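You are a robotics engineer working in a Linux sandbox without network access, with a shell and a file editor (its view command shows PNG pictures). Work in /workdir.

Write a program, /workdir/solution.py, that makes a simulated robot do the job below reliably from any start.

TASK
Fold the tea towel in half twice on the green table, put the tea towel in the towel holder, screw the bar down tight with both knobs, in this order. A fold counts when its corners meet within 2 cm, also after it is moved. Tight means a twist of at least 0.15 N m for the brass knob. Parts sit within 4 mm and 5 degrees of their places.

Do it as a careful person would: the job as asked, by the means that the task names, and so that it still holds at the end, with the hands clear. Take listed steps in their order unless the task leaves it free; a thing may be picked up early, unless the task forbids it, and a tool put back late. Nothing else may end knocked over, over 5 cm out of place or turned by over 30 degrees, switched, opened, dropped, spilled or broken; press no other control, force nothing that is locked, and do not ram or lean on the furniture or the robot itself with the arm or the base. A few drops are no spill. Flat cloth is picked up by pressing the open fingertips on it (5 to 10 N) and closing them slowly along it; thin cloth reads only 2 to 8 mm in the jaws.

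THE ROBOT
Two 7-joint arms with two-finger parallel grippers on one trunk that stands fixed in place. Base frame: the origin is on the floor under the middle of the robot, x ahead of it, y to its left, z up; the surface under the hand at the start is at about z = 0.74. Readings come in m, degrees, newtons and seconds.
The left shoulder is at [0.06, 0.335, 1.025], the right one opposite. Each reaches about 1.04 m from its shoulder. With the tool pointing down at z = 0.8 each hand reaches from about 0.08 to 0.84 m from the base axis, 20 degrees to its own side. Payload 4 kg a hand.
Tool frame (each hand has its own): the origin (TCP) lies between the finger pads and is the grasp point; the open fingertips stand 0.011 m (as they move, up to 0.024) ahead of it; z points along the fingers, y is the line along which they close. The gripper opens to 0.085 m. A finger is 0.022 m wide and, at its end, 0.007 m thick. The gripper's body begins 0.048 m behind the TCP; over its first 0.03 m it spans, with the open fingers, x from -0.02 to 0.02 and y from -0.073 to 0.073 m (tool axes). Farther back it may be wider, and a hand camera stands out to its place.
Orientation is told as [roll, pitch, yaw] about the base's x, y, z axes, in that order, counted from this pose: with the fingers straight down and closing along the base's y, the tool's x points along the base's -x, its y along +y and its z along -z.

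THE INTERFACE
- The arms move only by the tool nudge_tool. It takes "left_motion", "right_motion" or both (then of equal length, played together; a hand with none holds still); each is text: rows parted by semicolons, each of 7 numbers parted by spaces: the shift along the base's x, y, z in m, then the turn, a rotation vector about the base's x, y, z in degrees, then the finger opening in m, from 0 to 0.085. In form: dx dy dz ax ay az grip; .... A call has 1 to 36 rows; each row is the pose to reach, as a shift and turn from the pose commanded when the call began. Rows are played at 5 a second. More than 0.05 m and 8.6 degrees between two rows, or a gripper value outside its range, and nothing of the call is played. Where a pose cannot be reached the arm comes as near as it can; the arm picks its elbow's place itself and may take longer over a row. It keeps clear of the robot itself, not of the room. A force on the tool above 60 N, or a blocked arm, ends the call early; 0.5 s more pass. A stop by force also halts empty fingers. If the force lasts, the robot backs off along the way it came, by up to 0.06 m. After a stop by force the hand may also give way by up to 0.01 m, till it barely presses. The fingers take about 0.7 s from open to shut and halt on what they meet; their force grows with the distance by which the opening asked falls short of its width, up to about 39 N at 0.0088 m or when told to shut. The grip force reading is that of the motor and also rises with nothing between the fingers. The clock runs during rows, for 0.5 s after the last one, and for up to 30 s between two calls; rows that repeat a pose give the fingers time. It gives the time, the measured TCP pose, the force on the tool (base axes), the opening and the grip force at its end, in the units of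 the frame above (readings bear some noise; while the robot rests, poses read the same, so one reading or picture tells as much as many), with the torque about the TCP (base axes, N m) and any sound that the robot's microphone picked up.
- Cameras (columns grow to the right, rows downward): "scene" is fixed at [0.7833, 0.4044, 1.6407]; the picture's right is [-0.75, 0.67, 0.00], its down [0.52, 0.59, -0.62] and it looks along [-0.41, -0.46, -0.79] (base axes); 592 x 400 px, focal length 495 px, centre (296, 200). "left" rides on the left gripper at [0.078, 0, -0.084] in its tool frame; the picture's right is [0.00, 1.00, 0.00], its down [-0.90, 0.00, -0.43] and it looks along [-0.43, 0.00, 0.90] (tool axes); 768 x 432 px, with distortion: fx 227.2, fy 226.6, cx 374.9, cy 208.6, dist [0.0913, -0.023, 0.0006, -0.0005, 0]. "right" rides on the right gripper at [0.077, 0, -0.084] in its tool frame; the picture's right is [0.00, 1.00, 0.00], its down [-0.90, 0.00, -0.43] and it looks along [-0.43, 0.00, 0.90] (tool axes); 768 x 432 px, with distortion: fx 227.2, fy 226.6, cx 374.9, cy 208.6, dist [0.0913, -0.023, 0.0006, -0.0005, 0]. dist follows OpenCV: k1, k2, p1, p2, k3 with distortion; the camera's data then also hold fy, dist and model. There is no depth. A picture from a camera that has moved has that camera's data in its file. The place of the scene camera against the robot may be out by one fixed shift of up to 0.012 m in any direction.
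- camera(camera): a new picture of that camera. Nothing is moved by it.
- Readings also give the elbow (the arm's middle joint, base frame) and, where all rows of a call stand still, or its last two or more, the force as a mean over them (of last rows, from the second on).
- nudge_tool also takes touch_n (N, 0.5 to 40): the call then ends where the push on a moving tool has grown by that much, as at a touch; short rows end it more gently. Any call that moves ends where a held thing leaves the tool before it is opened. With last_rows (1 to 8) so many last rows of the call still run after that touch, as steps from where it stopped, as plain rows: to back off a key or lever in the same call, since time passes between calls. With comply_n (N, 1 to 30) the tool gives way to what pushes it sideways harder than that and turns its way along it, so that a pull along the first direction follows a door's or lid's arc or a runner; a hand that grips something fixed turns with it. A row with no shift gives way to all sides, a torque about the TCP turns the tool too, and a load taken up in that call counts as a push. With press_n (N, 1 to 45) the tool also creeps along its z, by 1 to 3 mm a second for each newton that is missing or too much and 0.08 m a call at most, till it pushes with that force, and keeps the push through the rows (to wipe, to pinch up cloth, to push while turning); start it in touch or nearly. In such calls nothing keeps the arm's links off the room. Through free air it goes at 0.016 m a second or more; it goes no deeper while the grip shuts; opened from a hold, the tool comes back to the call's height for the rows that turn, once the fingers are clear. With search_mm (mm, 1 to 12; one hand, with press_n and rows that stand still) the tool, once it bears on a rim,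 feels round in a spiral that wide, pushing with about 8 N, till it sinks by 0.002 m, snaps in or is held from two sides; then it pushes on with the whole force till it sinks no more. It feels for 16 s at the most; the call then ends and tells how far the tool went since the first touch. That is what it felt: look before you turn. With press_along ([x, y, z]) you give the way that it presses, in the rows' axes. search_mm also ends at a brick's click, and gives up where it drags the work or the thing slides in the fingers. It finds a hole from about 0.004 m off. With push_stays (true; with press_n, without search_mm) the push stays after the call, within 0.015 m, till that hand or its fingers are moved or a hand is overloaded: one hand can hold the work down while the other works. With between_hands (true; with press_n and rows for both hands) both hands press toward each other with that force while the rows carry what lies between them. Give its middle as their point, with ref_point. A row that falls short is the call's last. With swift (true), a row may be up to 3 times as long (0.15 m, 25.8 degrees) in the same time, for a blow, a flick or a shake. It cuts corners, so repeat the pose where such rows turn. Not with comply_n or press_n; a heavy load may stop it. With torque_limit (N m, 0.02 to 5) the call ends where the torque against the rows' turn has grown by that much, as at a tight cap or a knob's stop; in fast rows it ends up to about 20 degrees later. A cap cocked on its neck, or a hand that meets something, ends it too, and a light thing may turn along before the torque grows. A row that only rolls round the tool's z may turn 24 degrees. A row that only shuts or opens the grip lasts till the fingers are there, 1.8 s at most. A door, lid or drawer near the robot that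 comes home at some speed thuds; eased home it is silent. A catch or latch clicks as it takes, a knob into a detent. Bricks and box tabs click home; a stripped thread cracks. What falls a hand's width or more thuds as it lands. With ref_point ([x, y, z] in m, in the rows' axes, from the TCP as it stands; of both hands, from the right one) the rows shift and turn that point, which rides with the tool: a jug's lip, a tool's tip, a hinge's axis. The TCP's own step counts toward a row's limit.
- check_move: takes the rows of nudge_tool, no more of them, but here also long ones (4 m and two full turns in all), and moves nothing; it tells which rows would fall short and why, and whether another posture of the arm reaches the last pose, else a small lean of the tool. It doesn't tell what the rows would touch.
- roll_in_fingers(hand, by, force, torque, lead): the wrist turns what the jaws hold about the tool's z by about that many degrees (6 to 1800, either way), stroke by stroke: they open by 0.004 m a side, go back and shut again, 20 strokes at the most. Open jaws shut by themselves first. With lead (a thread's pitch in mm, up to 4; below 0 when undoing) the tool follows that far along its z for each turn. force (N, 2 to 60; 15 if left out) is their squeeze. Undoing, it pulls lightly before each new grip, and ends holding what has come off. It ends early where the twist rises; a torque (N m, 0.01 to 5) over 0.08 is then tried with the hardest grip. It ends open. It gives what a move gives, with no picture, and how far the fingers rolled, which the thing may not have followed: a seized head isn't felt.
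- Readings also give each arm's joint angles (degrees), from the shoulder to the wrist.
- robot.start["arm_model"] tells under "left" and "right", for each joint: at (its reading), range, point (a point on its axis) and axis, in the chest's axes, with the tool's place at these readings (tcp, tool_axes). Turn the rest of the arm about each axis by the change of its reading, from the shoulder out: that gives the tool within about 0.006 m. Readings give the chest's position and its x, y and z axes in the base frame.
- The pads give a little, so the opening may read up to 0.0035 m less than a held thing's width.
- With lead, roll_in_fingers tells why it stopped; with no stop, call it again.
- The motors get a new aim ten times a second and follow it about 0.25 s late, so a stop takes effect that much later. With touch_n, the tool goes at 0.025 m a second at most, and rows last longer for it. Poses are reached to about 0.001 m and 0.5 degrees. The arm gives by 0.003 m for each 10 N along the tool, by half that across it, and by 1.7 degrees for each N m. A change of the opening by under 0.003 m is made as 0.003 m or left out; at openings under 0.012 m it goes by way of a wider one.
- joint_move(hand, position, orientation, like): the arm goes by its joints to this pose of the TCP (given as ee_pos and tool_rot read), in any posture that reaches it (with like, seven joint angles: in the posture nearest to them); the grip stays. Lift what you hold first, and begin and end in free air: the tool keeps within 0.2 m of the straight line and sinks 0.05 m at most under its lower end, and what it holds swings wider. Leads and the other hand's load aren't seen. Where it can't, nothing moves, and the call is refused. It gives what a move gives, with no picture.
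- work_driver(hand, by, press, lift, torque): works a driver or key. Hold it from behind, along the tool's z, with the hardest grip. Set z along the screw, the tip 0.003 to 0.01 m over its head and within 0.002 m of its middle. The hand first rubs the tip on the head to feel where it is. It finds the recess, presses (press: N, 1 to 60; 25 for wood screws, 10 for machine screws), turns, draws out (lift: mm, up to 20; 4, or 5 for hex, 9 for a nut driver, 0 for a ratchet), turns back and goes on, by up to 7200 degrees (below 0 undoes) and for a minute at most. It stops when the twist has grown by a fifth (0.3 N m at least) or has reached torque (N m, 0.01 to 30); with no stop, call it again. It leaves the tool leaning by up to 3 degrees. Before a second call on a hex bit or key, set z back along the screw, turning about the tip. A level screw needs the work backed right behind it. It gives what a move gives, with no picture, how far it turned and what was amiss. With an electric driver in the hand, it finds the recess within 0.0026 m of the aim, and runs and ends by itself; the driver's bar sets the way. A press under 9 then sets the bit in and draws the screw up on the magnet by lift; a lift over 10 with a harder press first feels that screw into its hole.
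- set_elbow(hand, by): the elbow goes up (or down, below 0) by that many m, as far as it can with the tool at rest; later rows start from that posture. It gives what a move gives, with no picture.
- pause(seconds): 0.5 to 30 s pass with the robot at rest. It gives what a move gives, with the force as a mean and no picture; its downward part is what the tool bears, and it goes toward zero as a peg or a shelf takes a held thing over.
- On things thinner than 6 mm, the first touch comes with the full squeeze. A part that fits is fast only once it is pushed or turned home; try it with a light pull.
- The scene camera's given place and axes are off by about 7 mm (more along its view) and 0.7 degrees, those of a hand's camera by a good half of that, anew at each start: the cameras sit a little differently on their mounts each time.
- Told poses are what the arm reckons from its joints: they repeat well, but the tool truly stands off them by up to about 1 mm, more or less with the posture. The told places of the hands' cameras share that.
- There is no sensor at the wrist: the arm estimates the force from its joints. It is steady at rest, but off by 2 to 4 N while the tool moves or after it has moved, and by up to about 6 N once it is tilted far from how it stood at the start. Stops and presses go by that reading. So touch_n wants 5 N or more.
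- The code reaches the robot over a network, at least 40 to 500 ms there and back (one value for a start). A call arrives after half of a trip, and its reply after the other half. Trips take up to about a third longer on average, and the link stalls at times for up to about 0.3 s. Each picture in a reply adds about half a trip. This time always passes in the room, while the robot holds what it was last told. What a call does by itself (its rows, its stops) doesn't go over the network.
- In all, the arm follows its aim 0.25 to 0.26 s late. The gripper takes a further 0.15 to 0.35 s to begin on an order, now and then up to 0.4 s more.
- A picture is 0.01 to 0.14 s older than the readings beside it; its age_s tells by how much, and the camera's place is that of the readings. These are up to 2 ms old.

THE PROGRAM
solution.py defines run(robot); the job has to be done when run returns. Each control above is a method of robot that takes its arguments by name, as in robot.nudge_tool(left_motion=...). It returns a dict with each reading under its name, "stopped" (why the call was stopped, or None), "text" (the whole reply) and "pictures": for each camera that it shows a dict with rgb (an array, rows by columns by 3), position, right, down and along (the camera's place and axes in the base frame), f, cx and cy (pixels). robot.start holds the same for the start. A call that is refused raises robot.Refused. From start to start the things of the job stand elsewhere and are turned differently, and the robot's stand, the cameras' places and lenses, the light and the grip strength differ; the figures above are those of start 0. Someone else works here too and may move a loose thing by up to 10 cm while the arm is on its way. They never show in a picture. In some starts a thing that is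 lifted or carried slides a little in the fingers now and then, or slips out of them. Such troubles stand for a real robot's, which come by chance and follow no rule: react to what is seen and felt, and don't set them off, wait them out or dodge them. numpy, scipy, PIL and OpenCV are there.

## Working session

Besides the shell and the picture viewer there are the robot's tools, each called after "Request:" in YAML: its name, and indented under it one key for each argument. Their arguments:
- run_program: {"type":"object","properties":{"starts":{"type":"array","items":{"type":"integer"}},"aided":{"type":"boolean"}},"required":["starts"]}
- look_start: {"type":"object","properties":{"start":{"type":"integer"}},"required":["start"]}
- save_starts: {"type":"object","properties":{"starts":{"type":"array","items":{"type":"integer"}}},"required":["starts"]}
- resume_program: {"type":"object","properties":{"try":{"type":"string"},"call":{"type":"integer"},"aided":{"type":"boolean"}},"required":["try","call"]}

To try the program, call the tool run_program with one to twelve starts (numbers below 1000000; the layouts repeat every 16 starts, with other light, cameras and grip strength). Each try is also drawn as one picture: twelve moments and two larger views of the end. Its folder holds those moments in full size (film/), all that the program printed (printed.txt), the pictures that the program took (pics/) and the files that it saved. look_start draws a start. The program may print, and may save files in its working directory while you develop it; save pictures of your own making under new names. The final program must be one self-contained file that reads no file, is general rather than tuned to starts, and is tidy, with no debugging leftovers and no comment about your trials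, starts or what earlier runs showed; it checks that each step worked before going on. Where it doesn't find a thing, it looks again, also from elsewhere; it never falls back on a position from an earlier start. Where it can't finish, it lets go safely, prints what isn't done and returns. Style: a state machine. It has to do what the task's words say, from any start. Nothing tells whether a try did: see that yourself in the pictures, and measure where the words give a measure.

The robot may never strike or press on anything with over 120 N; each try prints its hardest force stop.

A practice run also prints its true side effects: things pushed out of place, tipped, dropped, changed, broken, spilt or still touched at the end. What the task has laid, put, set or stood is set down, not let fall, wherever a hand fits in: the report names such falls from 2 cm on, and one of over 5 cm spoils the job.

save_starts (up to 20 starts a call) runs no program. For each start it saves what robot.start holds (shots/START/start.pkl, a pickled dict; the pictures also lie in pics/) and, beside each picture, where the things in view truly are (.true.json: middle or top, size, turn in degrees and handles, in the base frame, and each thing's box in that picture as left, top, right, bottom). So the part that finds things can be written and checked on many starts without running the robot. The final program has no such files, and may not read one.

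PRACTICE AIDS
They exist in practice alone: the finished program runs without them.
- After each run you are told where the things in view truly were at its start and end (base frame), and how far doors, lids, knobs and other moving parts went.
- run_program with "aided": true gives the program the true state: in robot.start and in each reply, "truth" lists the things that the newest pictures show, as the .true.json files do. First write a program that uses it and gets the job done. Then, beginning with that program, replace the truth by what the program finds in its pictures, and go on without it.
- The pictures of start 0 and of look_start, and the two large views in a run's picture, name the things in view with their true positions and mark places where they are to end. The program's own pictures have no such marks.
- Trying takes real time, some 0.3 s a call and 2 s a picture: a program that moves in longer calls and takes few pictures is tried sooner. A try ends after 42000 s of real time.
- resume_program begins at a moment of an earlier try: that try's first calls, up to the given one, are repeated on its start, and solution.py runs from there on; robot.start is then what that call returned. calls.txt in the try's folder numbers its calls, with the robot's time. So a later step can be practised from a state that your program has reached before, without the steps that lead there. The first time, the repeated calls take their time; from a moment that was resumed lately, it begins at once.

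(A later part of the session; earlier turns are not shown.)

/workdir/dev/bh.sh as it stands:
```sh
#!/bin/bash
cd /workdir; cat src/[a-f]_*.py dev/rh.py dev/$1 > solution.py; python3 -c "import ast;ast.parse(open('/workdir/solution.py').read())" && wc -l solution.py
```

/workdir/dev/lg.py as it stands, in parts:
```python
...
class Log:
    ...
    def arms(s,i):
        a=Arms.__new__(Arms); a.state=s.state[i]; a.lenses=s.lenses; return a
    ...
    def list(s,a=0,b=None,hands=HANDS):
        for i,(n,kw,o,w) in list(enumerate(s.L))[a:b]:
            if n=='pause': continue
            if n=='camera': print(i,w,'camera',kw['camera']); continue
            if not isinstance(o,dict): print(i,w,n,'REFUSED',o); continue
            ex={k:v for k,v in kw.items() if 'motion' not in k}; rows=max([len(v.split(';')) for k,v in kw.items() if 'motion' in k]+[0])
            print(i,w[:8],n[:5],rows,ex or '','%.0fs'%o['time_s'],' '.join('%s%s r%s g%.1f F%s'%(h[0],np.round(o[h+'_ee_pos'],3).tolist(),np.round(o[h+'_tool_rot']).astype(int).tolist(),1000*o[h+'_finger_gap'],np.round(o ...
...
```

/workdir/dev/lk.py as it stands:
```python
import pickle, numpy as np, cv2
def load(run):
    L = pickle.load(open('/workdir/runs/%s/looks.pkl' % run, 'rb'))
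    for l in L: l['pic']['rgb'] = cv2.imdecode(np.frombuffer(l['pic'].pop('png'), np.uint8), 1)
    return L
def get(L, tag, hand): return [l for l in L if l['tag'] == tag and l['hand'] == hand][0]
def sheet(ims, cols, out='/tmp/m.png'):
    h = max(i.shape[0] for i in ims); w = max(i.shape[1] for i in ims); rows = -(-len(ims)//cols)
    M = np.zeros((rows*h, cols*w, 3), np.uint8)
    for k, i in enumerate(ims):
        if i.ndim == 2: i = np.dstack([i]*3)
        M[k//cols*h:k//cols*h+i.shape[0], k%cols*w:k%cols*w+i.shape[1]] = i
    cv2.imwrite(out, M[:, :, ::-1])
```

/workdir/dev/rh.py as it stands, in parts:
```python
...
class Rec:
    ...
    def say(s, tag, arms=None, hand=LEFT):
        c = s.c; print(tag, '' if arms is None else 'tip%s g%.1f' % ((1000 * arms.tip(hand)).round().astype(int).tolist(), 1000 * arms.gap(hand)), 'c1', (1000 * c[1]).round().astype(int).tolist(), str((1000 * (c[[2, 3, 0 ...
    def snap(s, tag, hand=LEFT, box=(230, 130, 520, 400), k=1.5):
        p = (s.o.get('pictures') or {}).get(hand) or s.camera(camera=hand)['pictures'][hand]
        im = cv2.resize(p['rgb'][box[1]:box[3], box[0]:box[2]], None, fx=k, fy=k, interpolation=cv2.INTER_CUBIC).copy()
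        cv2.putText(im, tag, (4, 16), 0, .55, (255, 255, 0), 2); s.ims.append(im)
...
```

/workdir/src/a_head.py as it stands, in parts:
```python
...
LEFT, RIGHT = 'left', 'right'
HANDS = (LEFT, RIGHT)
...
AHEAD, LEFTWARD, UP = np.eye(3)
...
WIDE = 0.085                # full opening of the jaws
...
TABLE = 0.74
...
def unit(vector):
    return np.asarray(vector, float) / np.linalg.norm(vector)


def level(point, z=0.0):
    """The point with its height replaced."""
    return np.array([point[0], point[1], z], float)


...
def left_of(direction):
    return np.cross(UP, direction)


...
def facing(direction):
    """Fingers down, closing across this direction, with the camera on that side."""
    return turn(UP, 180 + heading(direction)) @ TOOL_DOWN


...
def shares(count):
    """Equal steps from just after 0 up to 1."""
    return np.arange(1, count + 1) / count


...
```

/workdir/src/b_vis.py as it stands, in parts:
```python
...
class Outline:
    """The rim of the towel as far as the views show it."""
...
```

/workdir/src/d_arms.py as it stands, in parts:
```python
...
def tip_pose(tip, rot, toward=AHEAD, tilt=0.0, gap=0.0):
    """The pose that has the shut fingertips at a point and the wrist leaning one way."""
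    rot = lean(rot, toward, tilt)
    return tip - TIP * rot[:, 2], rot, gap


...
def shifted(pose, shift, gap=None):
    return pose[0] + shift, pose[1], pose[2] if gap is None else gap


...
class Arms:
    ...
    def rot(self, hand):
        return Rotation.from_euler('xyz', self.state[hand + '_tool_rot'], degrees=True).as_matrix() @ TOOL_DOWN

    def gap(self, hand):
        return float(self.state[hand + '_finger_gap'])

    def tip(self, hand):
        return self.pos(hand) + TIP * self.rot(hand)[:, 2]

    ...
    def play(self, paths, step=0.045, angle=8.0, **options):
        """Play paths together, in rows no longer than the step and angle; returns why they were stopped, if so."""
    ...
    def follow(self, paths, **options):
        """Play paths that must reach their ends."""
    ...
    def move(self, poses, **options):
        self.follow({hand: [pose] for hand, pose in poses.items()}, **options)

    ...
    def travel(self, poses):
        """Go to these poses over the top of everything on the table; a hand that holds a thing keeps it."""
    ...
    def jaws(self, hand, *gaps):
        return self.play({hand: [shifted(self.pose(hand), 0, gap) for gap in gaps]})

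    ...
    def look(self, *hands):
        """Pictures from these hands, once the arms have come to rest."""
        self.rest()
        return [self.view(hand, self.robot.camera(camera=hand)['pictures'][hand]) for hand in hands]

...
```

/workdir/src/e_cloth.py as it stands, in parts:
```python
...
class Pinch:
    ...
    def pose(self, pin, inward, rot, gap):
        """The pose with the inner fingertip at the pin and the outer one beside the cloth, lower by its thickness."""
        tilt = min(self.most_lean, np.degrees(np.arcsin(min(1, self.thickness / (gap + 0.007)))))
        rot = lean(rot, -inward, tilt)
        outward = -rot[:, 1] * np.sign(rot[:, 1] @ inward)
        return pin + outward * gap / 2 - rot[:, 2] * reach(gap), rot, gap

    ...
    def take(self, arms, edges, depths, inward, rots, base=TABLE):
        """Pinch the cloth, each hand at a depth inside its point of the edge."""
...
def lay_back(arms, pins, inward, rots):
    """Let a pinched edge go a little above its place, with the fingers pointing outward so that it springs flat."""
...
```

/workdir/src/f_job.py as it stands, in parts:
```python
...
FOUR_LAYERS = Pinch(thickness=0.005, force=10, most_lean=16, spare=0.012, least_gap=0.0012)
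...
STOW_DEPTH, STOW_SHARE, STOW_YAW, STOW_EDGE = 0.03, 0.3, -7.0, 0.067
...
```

View /workdir/runs/031_start3/m.png

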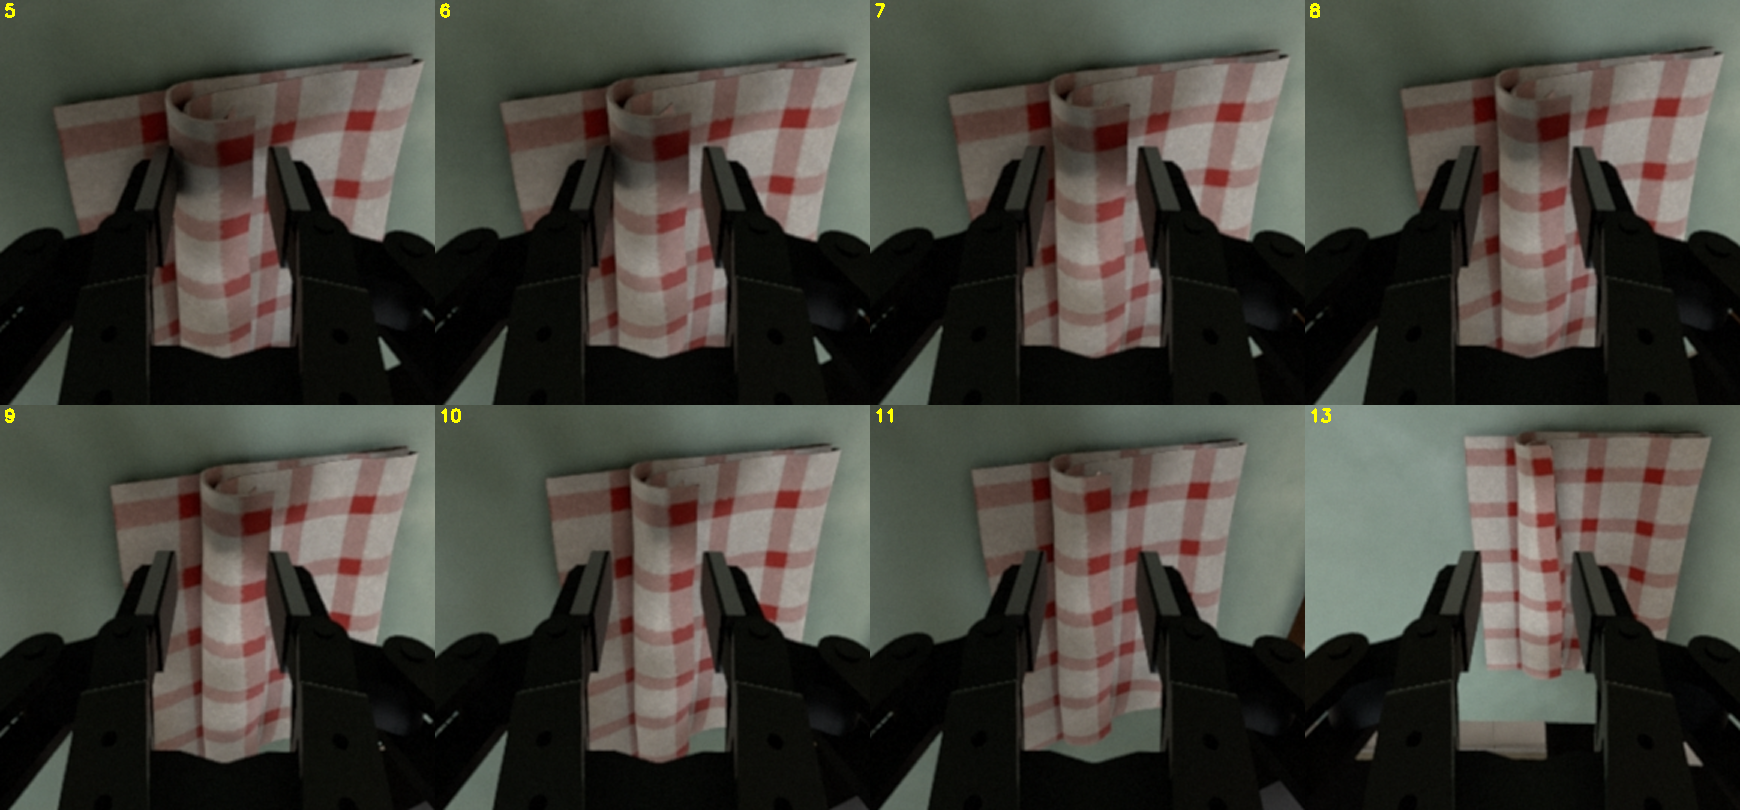

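```bash
cd /workdir; cat > dev/h1.py <<'E'
def experiment(arms, R):
    arms.asked = dict.fromkeys(HANDS, 0.0)
    fw = unit(level(arms.rot(LEFT)[:, 0])); toward = left_of(fw); rot = facing(fw)
    def path(tip, tilt=22, gap=0.034):
        back = UP * np.sin(np.radians(tilt)) - toward * np.cos(np.radians(tilt))
        p = [tip_pose(tip + back * (g - 0.006) / 2, rot, toward, tilt, g) for g in (0.014, 0.022, gap, gap, gap)]
        opened = tip + back * (gap - 0.006) / 2
        end = tip + 0.045 * toward + 0.008 * UP
        p += [tip_pose(opened + (end - opened) * t, rot, toward, tilt * max(0, 1 - 1.6 * t), gap) for t in shares(8)]
        return p + [tip_pose(end + UP * z, rot, gap=gap) for z in (0.015, 0.04, 0.07, 0.1)]
    paths = {h: path(arms.tip(h)) for h in HANDS}
    for a, b in ((0, 5), (5, 7), (7, 8), (8, 9), (9, 10), (10, 11), (11, 13), (13, 17)):
        arms.play({h: paths[h][a:b] for h in HANDS}); R.say(str(b), arms); R.snap(str(b))
E
dev/bh.sh h1.py
```

```text
1650 solution.py
```

Request:
resume_program:
  try: "028_start3"
  call: 74
  aided: true

```text
start 3: the program ran to its end; ended at 168 s after 16 calls; force stops 0; side effects: none; picture: runs/032_start3/film.png
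truly, at the start (base frame, m): tea towel middle [0.585, 0.08, 0.741], its own corners [[0.802, -0.074, 0.741], [0.804, 0.237, 0.741], [0.366, 0.238, 0.741], [0.367, -0.077, 0.742]], 99% lying open; green table top [0.675, 0.29, 0.74], turned 90.0 degrees; towel holder top [0.515, -0.265, 0.748], turned -180.0 degrees; holder bar middle [0.512, -0.113, 0.748], turned 174.0 degrees; brass knob middle [0.746, -0.096, 0.749], turned 69.0 degrees; brass knob middle [0.712, -0.143, 0.749], turned 83.0 degrees; towel holder middle [0.515, -0.265, 0.772], turned -180.0 degrees; yellow t-shirt middle [0.601, 0.53, 0.742], its own corners (two of the hem, then the upper outer ends) [[0.369, 0.364, 0.742], [0.369, 0.697, 0.742], [0.716, 0.783, 0.743], [0.716, 0.278, 0.743]], the middle of its top edge [0.804, 0.53, 0.742], 100% lying open
truly, at the end (base frame, m): tea towel middle [0.514, 0.095, 0.744], its own corners [[0.611, 0.167, 0.752], [0.617, 0.171, 0.741], [0.617, 0.172, 0.743], [0.619, 0.174, 0.751]], 26% lying open; green table top [0.675, 0.29, 0.74], turned 90.0 degrees; towel holder top [0.515, -0.265, 0.748], turned -180.0 degrees; holder bar middle [0.512, -0.113, 0.748], turned 174.0 degrees; brass knob middle [0.746, -0.096, 0.749], turned 69.0 degrees; brass knob middle [0.712, -0.143, 0.749], turned 83.0 degrees; yellow t-shirt middle [0.601, 0.53, 0.742], its own corners (two of the hem, then the upper outer ends) [[0.369, 0.364, 0.742], [0.369, 0.697, 0.742], [0.716, 0.783, 0.743], [0.716, 0.278, 0.743]], the middle of its top edge [0.804, 0.53, 0.742], 100% lying open
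5 tip[591, 118, 756] g34.3 c1 [617, 171, 741] [[0,1,2],[2,-56,36],[-2,-57,19]] max 67
7 tip[589, 133, 756] g34.3 c1 [617, 171, 741] [[0,1,2],[3,-26,34],[-3,-40,26]] max 48
8 tip[591, 139, 759] g34.3 c1 [617, 171, 741] [[0,1,2],[3,-9,22],[-5,-16,24]] max 29
9 tip[591, 147, 758] g34.3 c1 [617, 171, 741] [[0,1,2],[2,-4,19],[-6,-9,20]] max 23
10 tip[590, 154, 759] g34.3 c1 [617, 171, 741] [[0,1,2],[2,3,11],[-6,-4,12]] max 14
11 tip[591, 160, 758] g34.3 c1 [616, 171, 741] [[1,1,2],[3,3,11],[-5,-4,12]] max 14
13 tip[590, 176, 760] g34.3 c1 [617, 171, 741] [[0,1,2],[2,3,10],[-6,-4,12]] max 14
17 tip[590, 175, 859] g34.3 c1 [617, 171, 741] [[0,1,2],[2,3,10],[-6,-4,11]] max 13
real 145
```

```bash
cd /workdir; python3 - <<'E'
exec(open('/workdir/dev/lg.py').read())
g=Log('028_start5'); g.list(104,112,[RIGHT]); g=Log('028_start4'); g.list(89,97,[RIGHT])
E
cat > dev/h2.py <<'E'
def experiment(arms, R):
    arms.asked[RIGHT] = 0.0
    fw = unit(level(arms.rot(RIGHT)[:, 0])); lf = left_of(fw); rot = facing(fw); P = FOUR_LAYERS
    B = dict(hand=RIGHT, box=(230, 130, 520, 400))
    R.say('start', arms, RIGHT); R.snap('start', **B)
    arms.jaws(RIGHT, 0, 0, 0); R.say('wait', arms, RIGHT)
    for n in range(2):
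        pin = arms.tip(RIGHT)
        lay_back(arms, {RIGHT: pin}, lf, {RIGHT: rot}); R.say('back', arms, RIGHT); R.snap('back', **B)
        crease = level(pin - 0.03 * lf)
        arms.travel({RIGHT: tip_pose(level(crease - 0.04 * fw, TABLE + 0.065), rot, gap=WIDE)})
        outline = Outline(arms.look(RIGHT), level(crease, TABLE + 0.003), (0.12, 0.12)); R.snap('look', **B)
        edge = outline.edge(crease, -lf, -0.025, 0.025)[0]; print('edge', edge, 'pin', pin)
        P.take(arms, {RIGHT: edge}, {RIGHT: STOW_DEPTH}, lf, {RIGHT: rot}); R.say('pinch', arms, RIGHT); R.snap('pinch', **B)
        arms.jaws(RIGHT, 0, 0, 0); R.say('wait', arms, RIGHT)
        if arms.gap(RIGHT) > .0038: break
    start = arms.tip(RIGHT); lifted = start + 0.055 * UP - 0.05 * lf
    arms.follow({RIGHT: [tip_pose(start + (lifted - start) * t, rot, -lf, 16 + 14 * t) for t in shares(8)]}); R.say('lift', arms, RIGHT); R.snap('lift', **B)
    arms.move({RIGHT: shifted(arms.pose(RIGHT), -0.1 * lf)}, step=0.015); R.say('drag', arms, RIGHT)
E
dev/bh.sh h2.py
```

```text
104 stow nudge 8  235s r[0.425,0.021,0.829] r[0,0,178] g85.3 F[1,1,-1] 
106 stow camera right
107 stow nudge 2  239s r[0.466,0.021,0.79] r[-6,0,178] g42.0 F[1,0,0] 
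108 stow nudge 5 {'touch_n': 9} 241s r[0.466,0.021,0.767] r[-6,0,178] g42.0 F[1,0,0] 
109 stow nudge 7 {'press_n': 14} 243s r[0.466,0.022,0.764] r[-6,0,178] g43.2 F[-2,-2,14] 
110 stow nudge 23  253s r[0.468,0.034,0.766] r[-16,0,178] g5.6 F[2,-5,10] 
111 stow nudge 8  256s r[0.464,-0.02,0.814] r[-30,0,178] g2.4 F[1,0,-1] 
89 stow nudge 8  216s r[0.431,0.014,0.829] r[0,0,178] g85.2 F[1,-1,-1] 
91 stow camera right
92 stow nudge 2  219s r[0.47,0.018,0.79] r[-5,0,178] g42.3 F[1,0,2] 
93 stow nudge 5 {'touch_n': 9} 221s r[0.47,0.017,0.767] r[-6,0,178] g42.3 F[0,0,2] 
94 stow nudge 7 {'press_n': 10} 223s r[0.47,0.018,0.765] r[-6,0,178] g42.8 F[0,-1,10] 
95 stow nudge 23  234s r[0.471,0.03,0.765] r[-16,0,178] g2.7 F[2,-4,5] 
96 stow nudge 8  237s r[0.466,-0.024,0.814] r[-30,0,178] g2.4 F[2,-2,0] 
1656 solution.py
```

Request:
resume_program:
  try: "028_start5"
  call: 110
  aided: true

```text
start 5: the program ran to its end; ended at 263 s after 9 calls; force stops 0; side effects: none; picture: runs/033_start5/film.png
truly, at the start (base frame, m): tea towel middle [0.585, 0.08, 0.741], its own corners [[0.802, -0.074, 0.741], [0.804, 0.237, 0.741], [0.366, 0.238, 0.741], [0.367, -0.077, 0.742]], 99% lying open; green table top [0.675, 0.29, 0.74], turned 90.0 degrees; towel holder top [0.515, -0.265, 0.748], turned -180.0 degrees; holder bar middle [0.515, -0.109, 0.748], turned -176.0 degrees; brass knob middle [0.759, -0.148, 0.749], turned 118.0 degrees; brass knob middle [0.72, -0.228, 0.749], turned 94.0 degrees; towel holder middle [0.515, -0.265, 0.772], turned -180.0 degrees
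truly, at the end (base frame, m): tea towel middle [0.516, 0.097, 0.743], its own corners [[0.617, 0.157, 0.747], [0.628, 0.165, 0.741], [0.629, 0.166, 0.743], [0.626, 0.169, 0.747]], 27% lying open; green table top [0.675, 0.29, 0.74], turned 90.0 degrees; towel holder top [0.515, -0.265, 0.748], turned -180.0 degrees; holder bar middle [0.515, -0.109, 0.748], turned -176.0 degrees; brass knob middle [0.759, -0.148, 0.749], turned 118.0 degrees; brass knob middle [0.72, -0.228, 0.749], turned 94.0 degrees; towel holder middle [0.515, -0.265, 0.772], turned -180.0 degrees; yellow t-shirt middle [0.601, 0.53, 0.742], its own corners (two of the hem, then the upper outer ends) [[0.369, 0.364, 0.742], [0.369, 0.697, 0.742], [0.716, 0.783, 0.743], [0.716, 0.278, 0.743]], the middle of its top edge [0.804, 0.53, 0.742], 100% lying open
start tip[468, 40, 742] g5.6 c1 [629, 166, 741] [[1,2,2],[0,4,6],[-10,-7,7]] max 15
wait tip[468, 40, 742] g5.6 c1 [629, 166, 741] [[1,2,2],[0,4,6],[-10,-7,7]] max 15
back tip[469, 54, 783] g50.0 c1 [628, 165, 741] [[1,1,2],[-2,4,6],[-11,-8,6]] max 16
Traceback (most recent call last):
  File "solution.py", line 1635, in run
    try: experiment(arms, R)
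         ~~~~~~~~~~^^^^^^^^^
  File "solution.py", line 1648, in experiment
    arms.travel({RIGHT: tip_pose(level(crease - 0.04 * fw, TABLE + 0.065), rot, gap=WIDE)})
    ~~~~~~~~~~~^^^^^^^^^^^^^^^^^^^^^^^^^^^^^^^^^^^^^^^^^^^^^^^^^^^^^^^^^^^^^^^^^^^^^^^^^^^^
  File "solution.py", line 744, in travel
    self.rise([hand for hand, pose in poses.items() if distance(self.pos(hand), pose[0]) > 0.04])
    ~~~~~~~~~^^^^^^^^^^^^^^^^^^^^^^^^^^^^^^^^^^^^^^^^^^^^^^^^^^^^^^^^^^^^^^^^^^^^^^^^^^^^^^^^^^^^
  File "solution.py", line 728, in rise
    stopped = low and go(low, step=0.03)
                      ~~^^^^^^^^^^^^^^^^
  File "solution.py", line 718, in follow
    raise Trouble(f'the {hand} hand fell short of its aim')
<run_path>.Trouble: the right hand fell short of its aim

real 105
```

Request:
resume_program:
  try: "028_start4"
  call: 95
  aided: true

```text
start 4: the program ran to its end; ended at 245 s after 9 calls; force stops 0; side effects: none; picture: runs/034_start4/film.png
truly, at the start (base frame, m): tea towel middle [0.585, 0.08, 0.741], its own corners [[0.802, -0.074, 0.741], [0.804, 0.237, 0.741], [0.366, 0.238, 0.741], [0.367, -0.077, 0.742]], 99% lying open; green table top [0.675, 0.29, 0.74], turned 90.0 degrees; towel holder top [0.515, -0.265, 0.748], turned -180.0 degrees; holder bar middle [0.514, -0.119, 0.748], turned -178.0 degrees; brass knob middle [0.726, -0.111, 0.749], turned 80.0 degrees; brass knob middle [0.754, -0.249, 0.749], turned 66.0 degrees; towel holder middle [0.515, -0.265, 0.772], turned -180.0 degrees
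truly, at the end (base frame, m): tea towel middle [0.525, 0.095, 0.743], its own corners [[0.626, 0.15, 0.747], [0.637, 0.163, 0.741], [0.64, 0.163, 0.743], [0.635, 0.166, 0.747]], 27% lying open; green table top [0.675, 0.29, 0.74], turned 90.0 degrees; towel holder top [0.515, -0.265, 0.748], turned -180.0 degrees; holder bar middle [0.514, -0.119, 0.748], turned -178.0 degrees; brass knob middle [0.726, -0.111, 0.749], turned 80.0 degrees; brass knob middle [0.754, -0.249, 0.749], turned 66.0 degrees; towel holder middle [0.515, -0.265, 0.772], turned -180.0 degrees; yellow t-shirt middle [0.601, 0.53, 0.742], its own corners (two of the hem, then the upper outer ends) [[0.369, 0.364, 0.742], [0.369, 0.697, 0.742], [0.716, 0.783, 0.743], [0.716, 0.278, 0.743]], the middle of its top edge [0.804, 0.53, 0.742], 100% lying open; filter leaflet middle [0.648, -0.15, 0.533], turned -90.0 degrees
start tip[472, 37, 742] g2.7 c1 [639, 163, 741] [[2,1,2],[-2,3,6],[-11,-10,6]] max 17
wait tip[472, 37, 742] g2.7 c1 [639, 163, 741] [[2,1,2],[-2,3,6],[-11,-10,6]] max 17
back tip[472, 47, 777] g49.6 c1 [637, 163, 741] [[3,0,2],[-2,3,6],[-11,-13,6]] max 20
Traceback (most recent call last):
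  File "solution.py", line 1635, in run
    try: experiment(arms, R)
         ~~~~~~~~~~^^^^^^^^^
  File "solution.py", line 1648, in experiment
    arms.travel({RIGHT: tip_pose(level(crease - 0.04 * fw, TABLE + 0.065), rot, gap=WIDE)})
    ~~~~~~~~~~~^^^^^^^^^^^^^^^^^^^^^^^^^^^^^^^^^^^^^^^^^^^^^^^^^^^^^^^^^^^^^^^^^^^^^^^^^^^^
  File "solution.py", line 744, in travel
    self.rise([hand for hand, pose in poses.items() if distance(self.pos(hand), pose[0]) > 0.04])
    ~~~~~~~~~^^^^^^^^^^^^^^^^^^^^^^^^^^^^^^^^^^^^^^^^^^^^^^^^^^^^^^^^^^^^^^^^^^^^^^^^^^^^^^^^^^^^
  File "solution.py", line 728, in rise
    stopped = low and go(low, step=0.03)
                      ~~^^^^^^^^^^^^^^^^
  File "solution.py", line 718, in follow
    raise Trouble(f'the {hand} hand fell short of its aim')
<run_path>.Trouble: the right hand fell short of its aim

real 94
```

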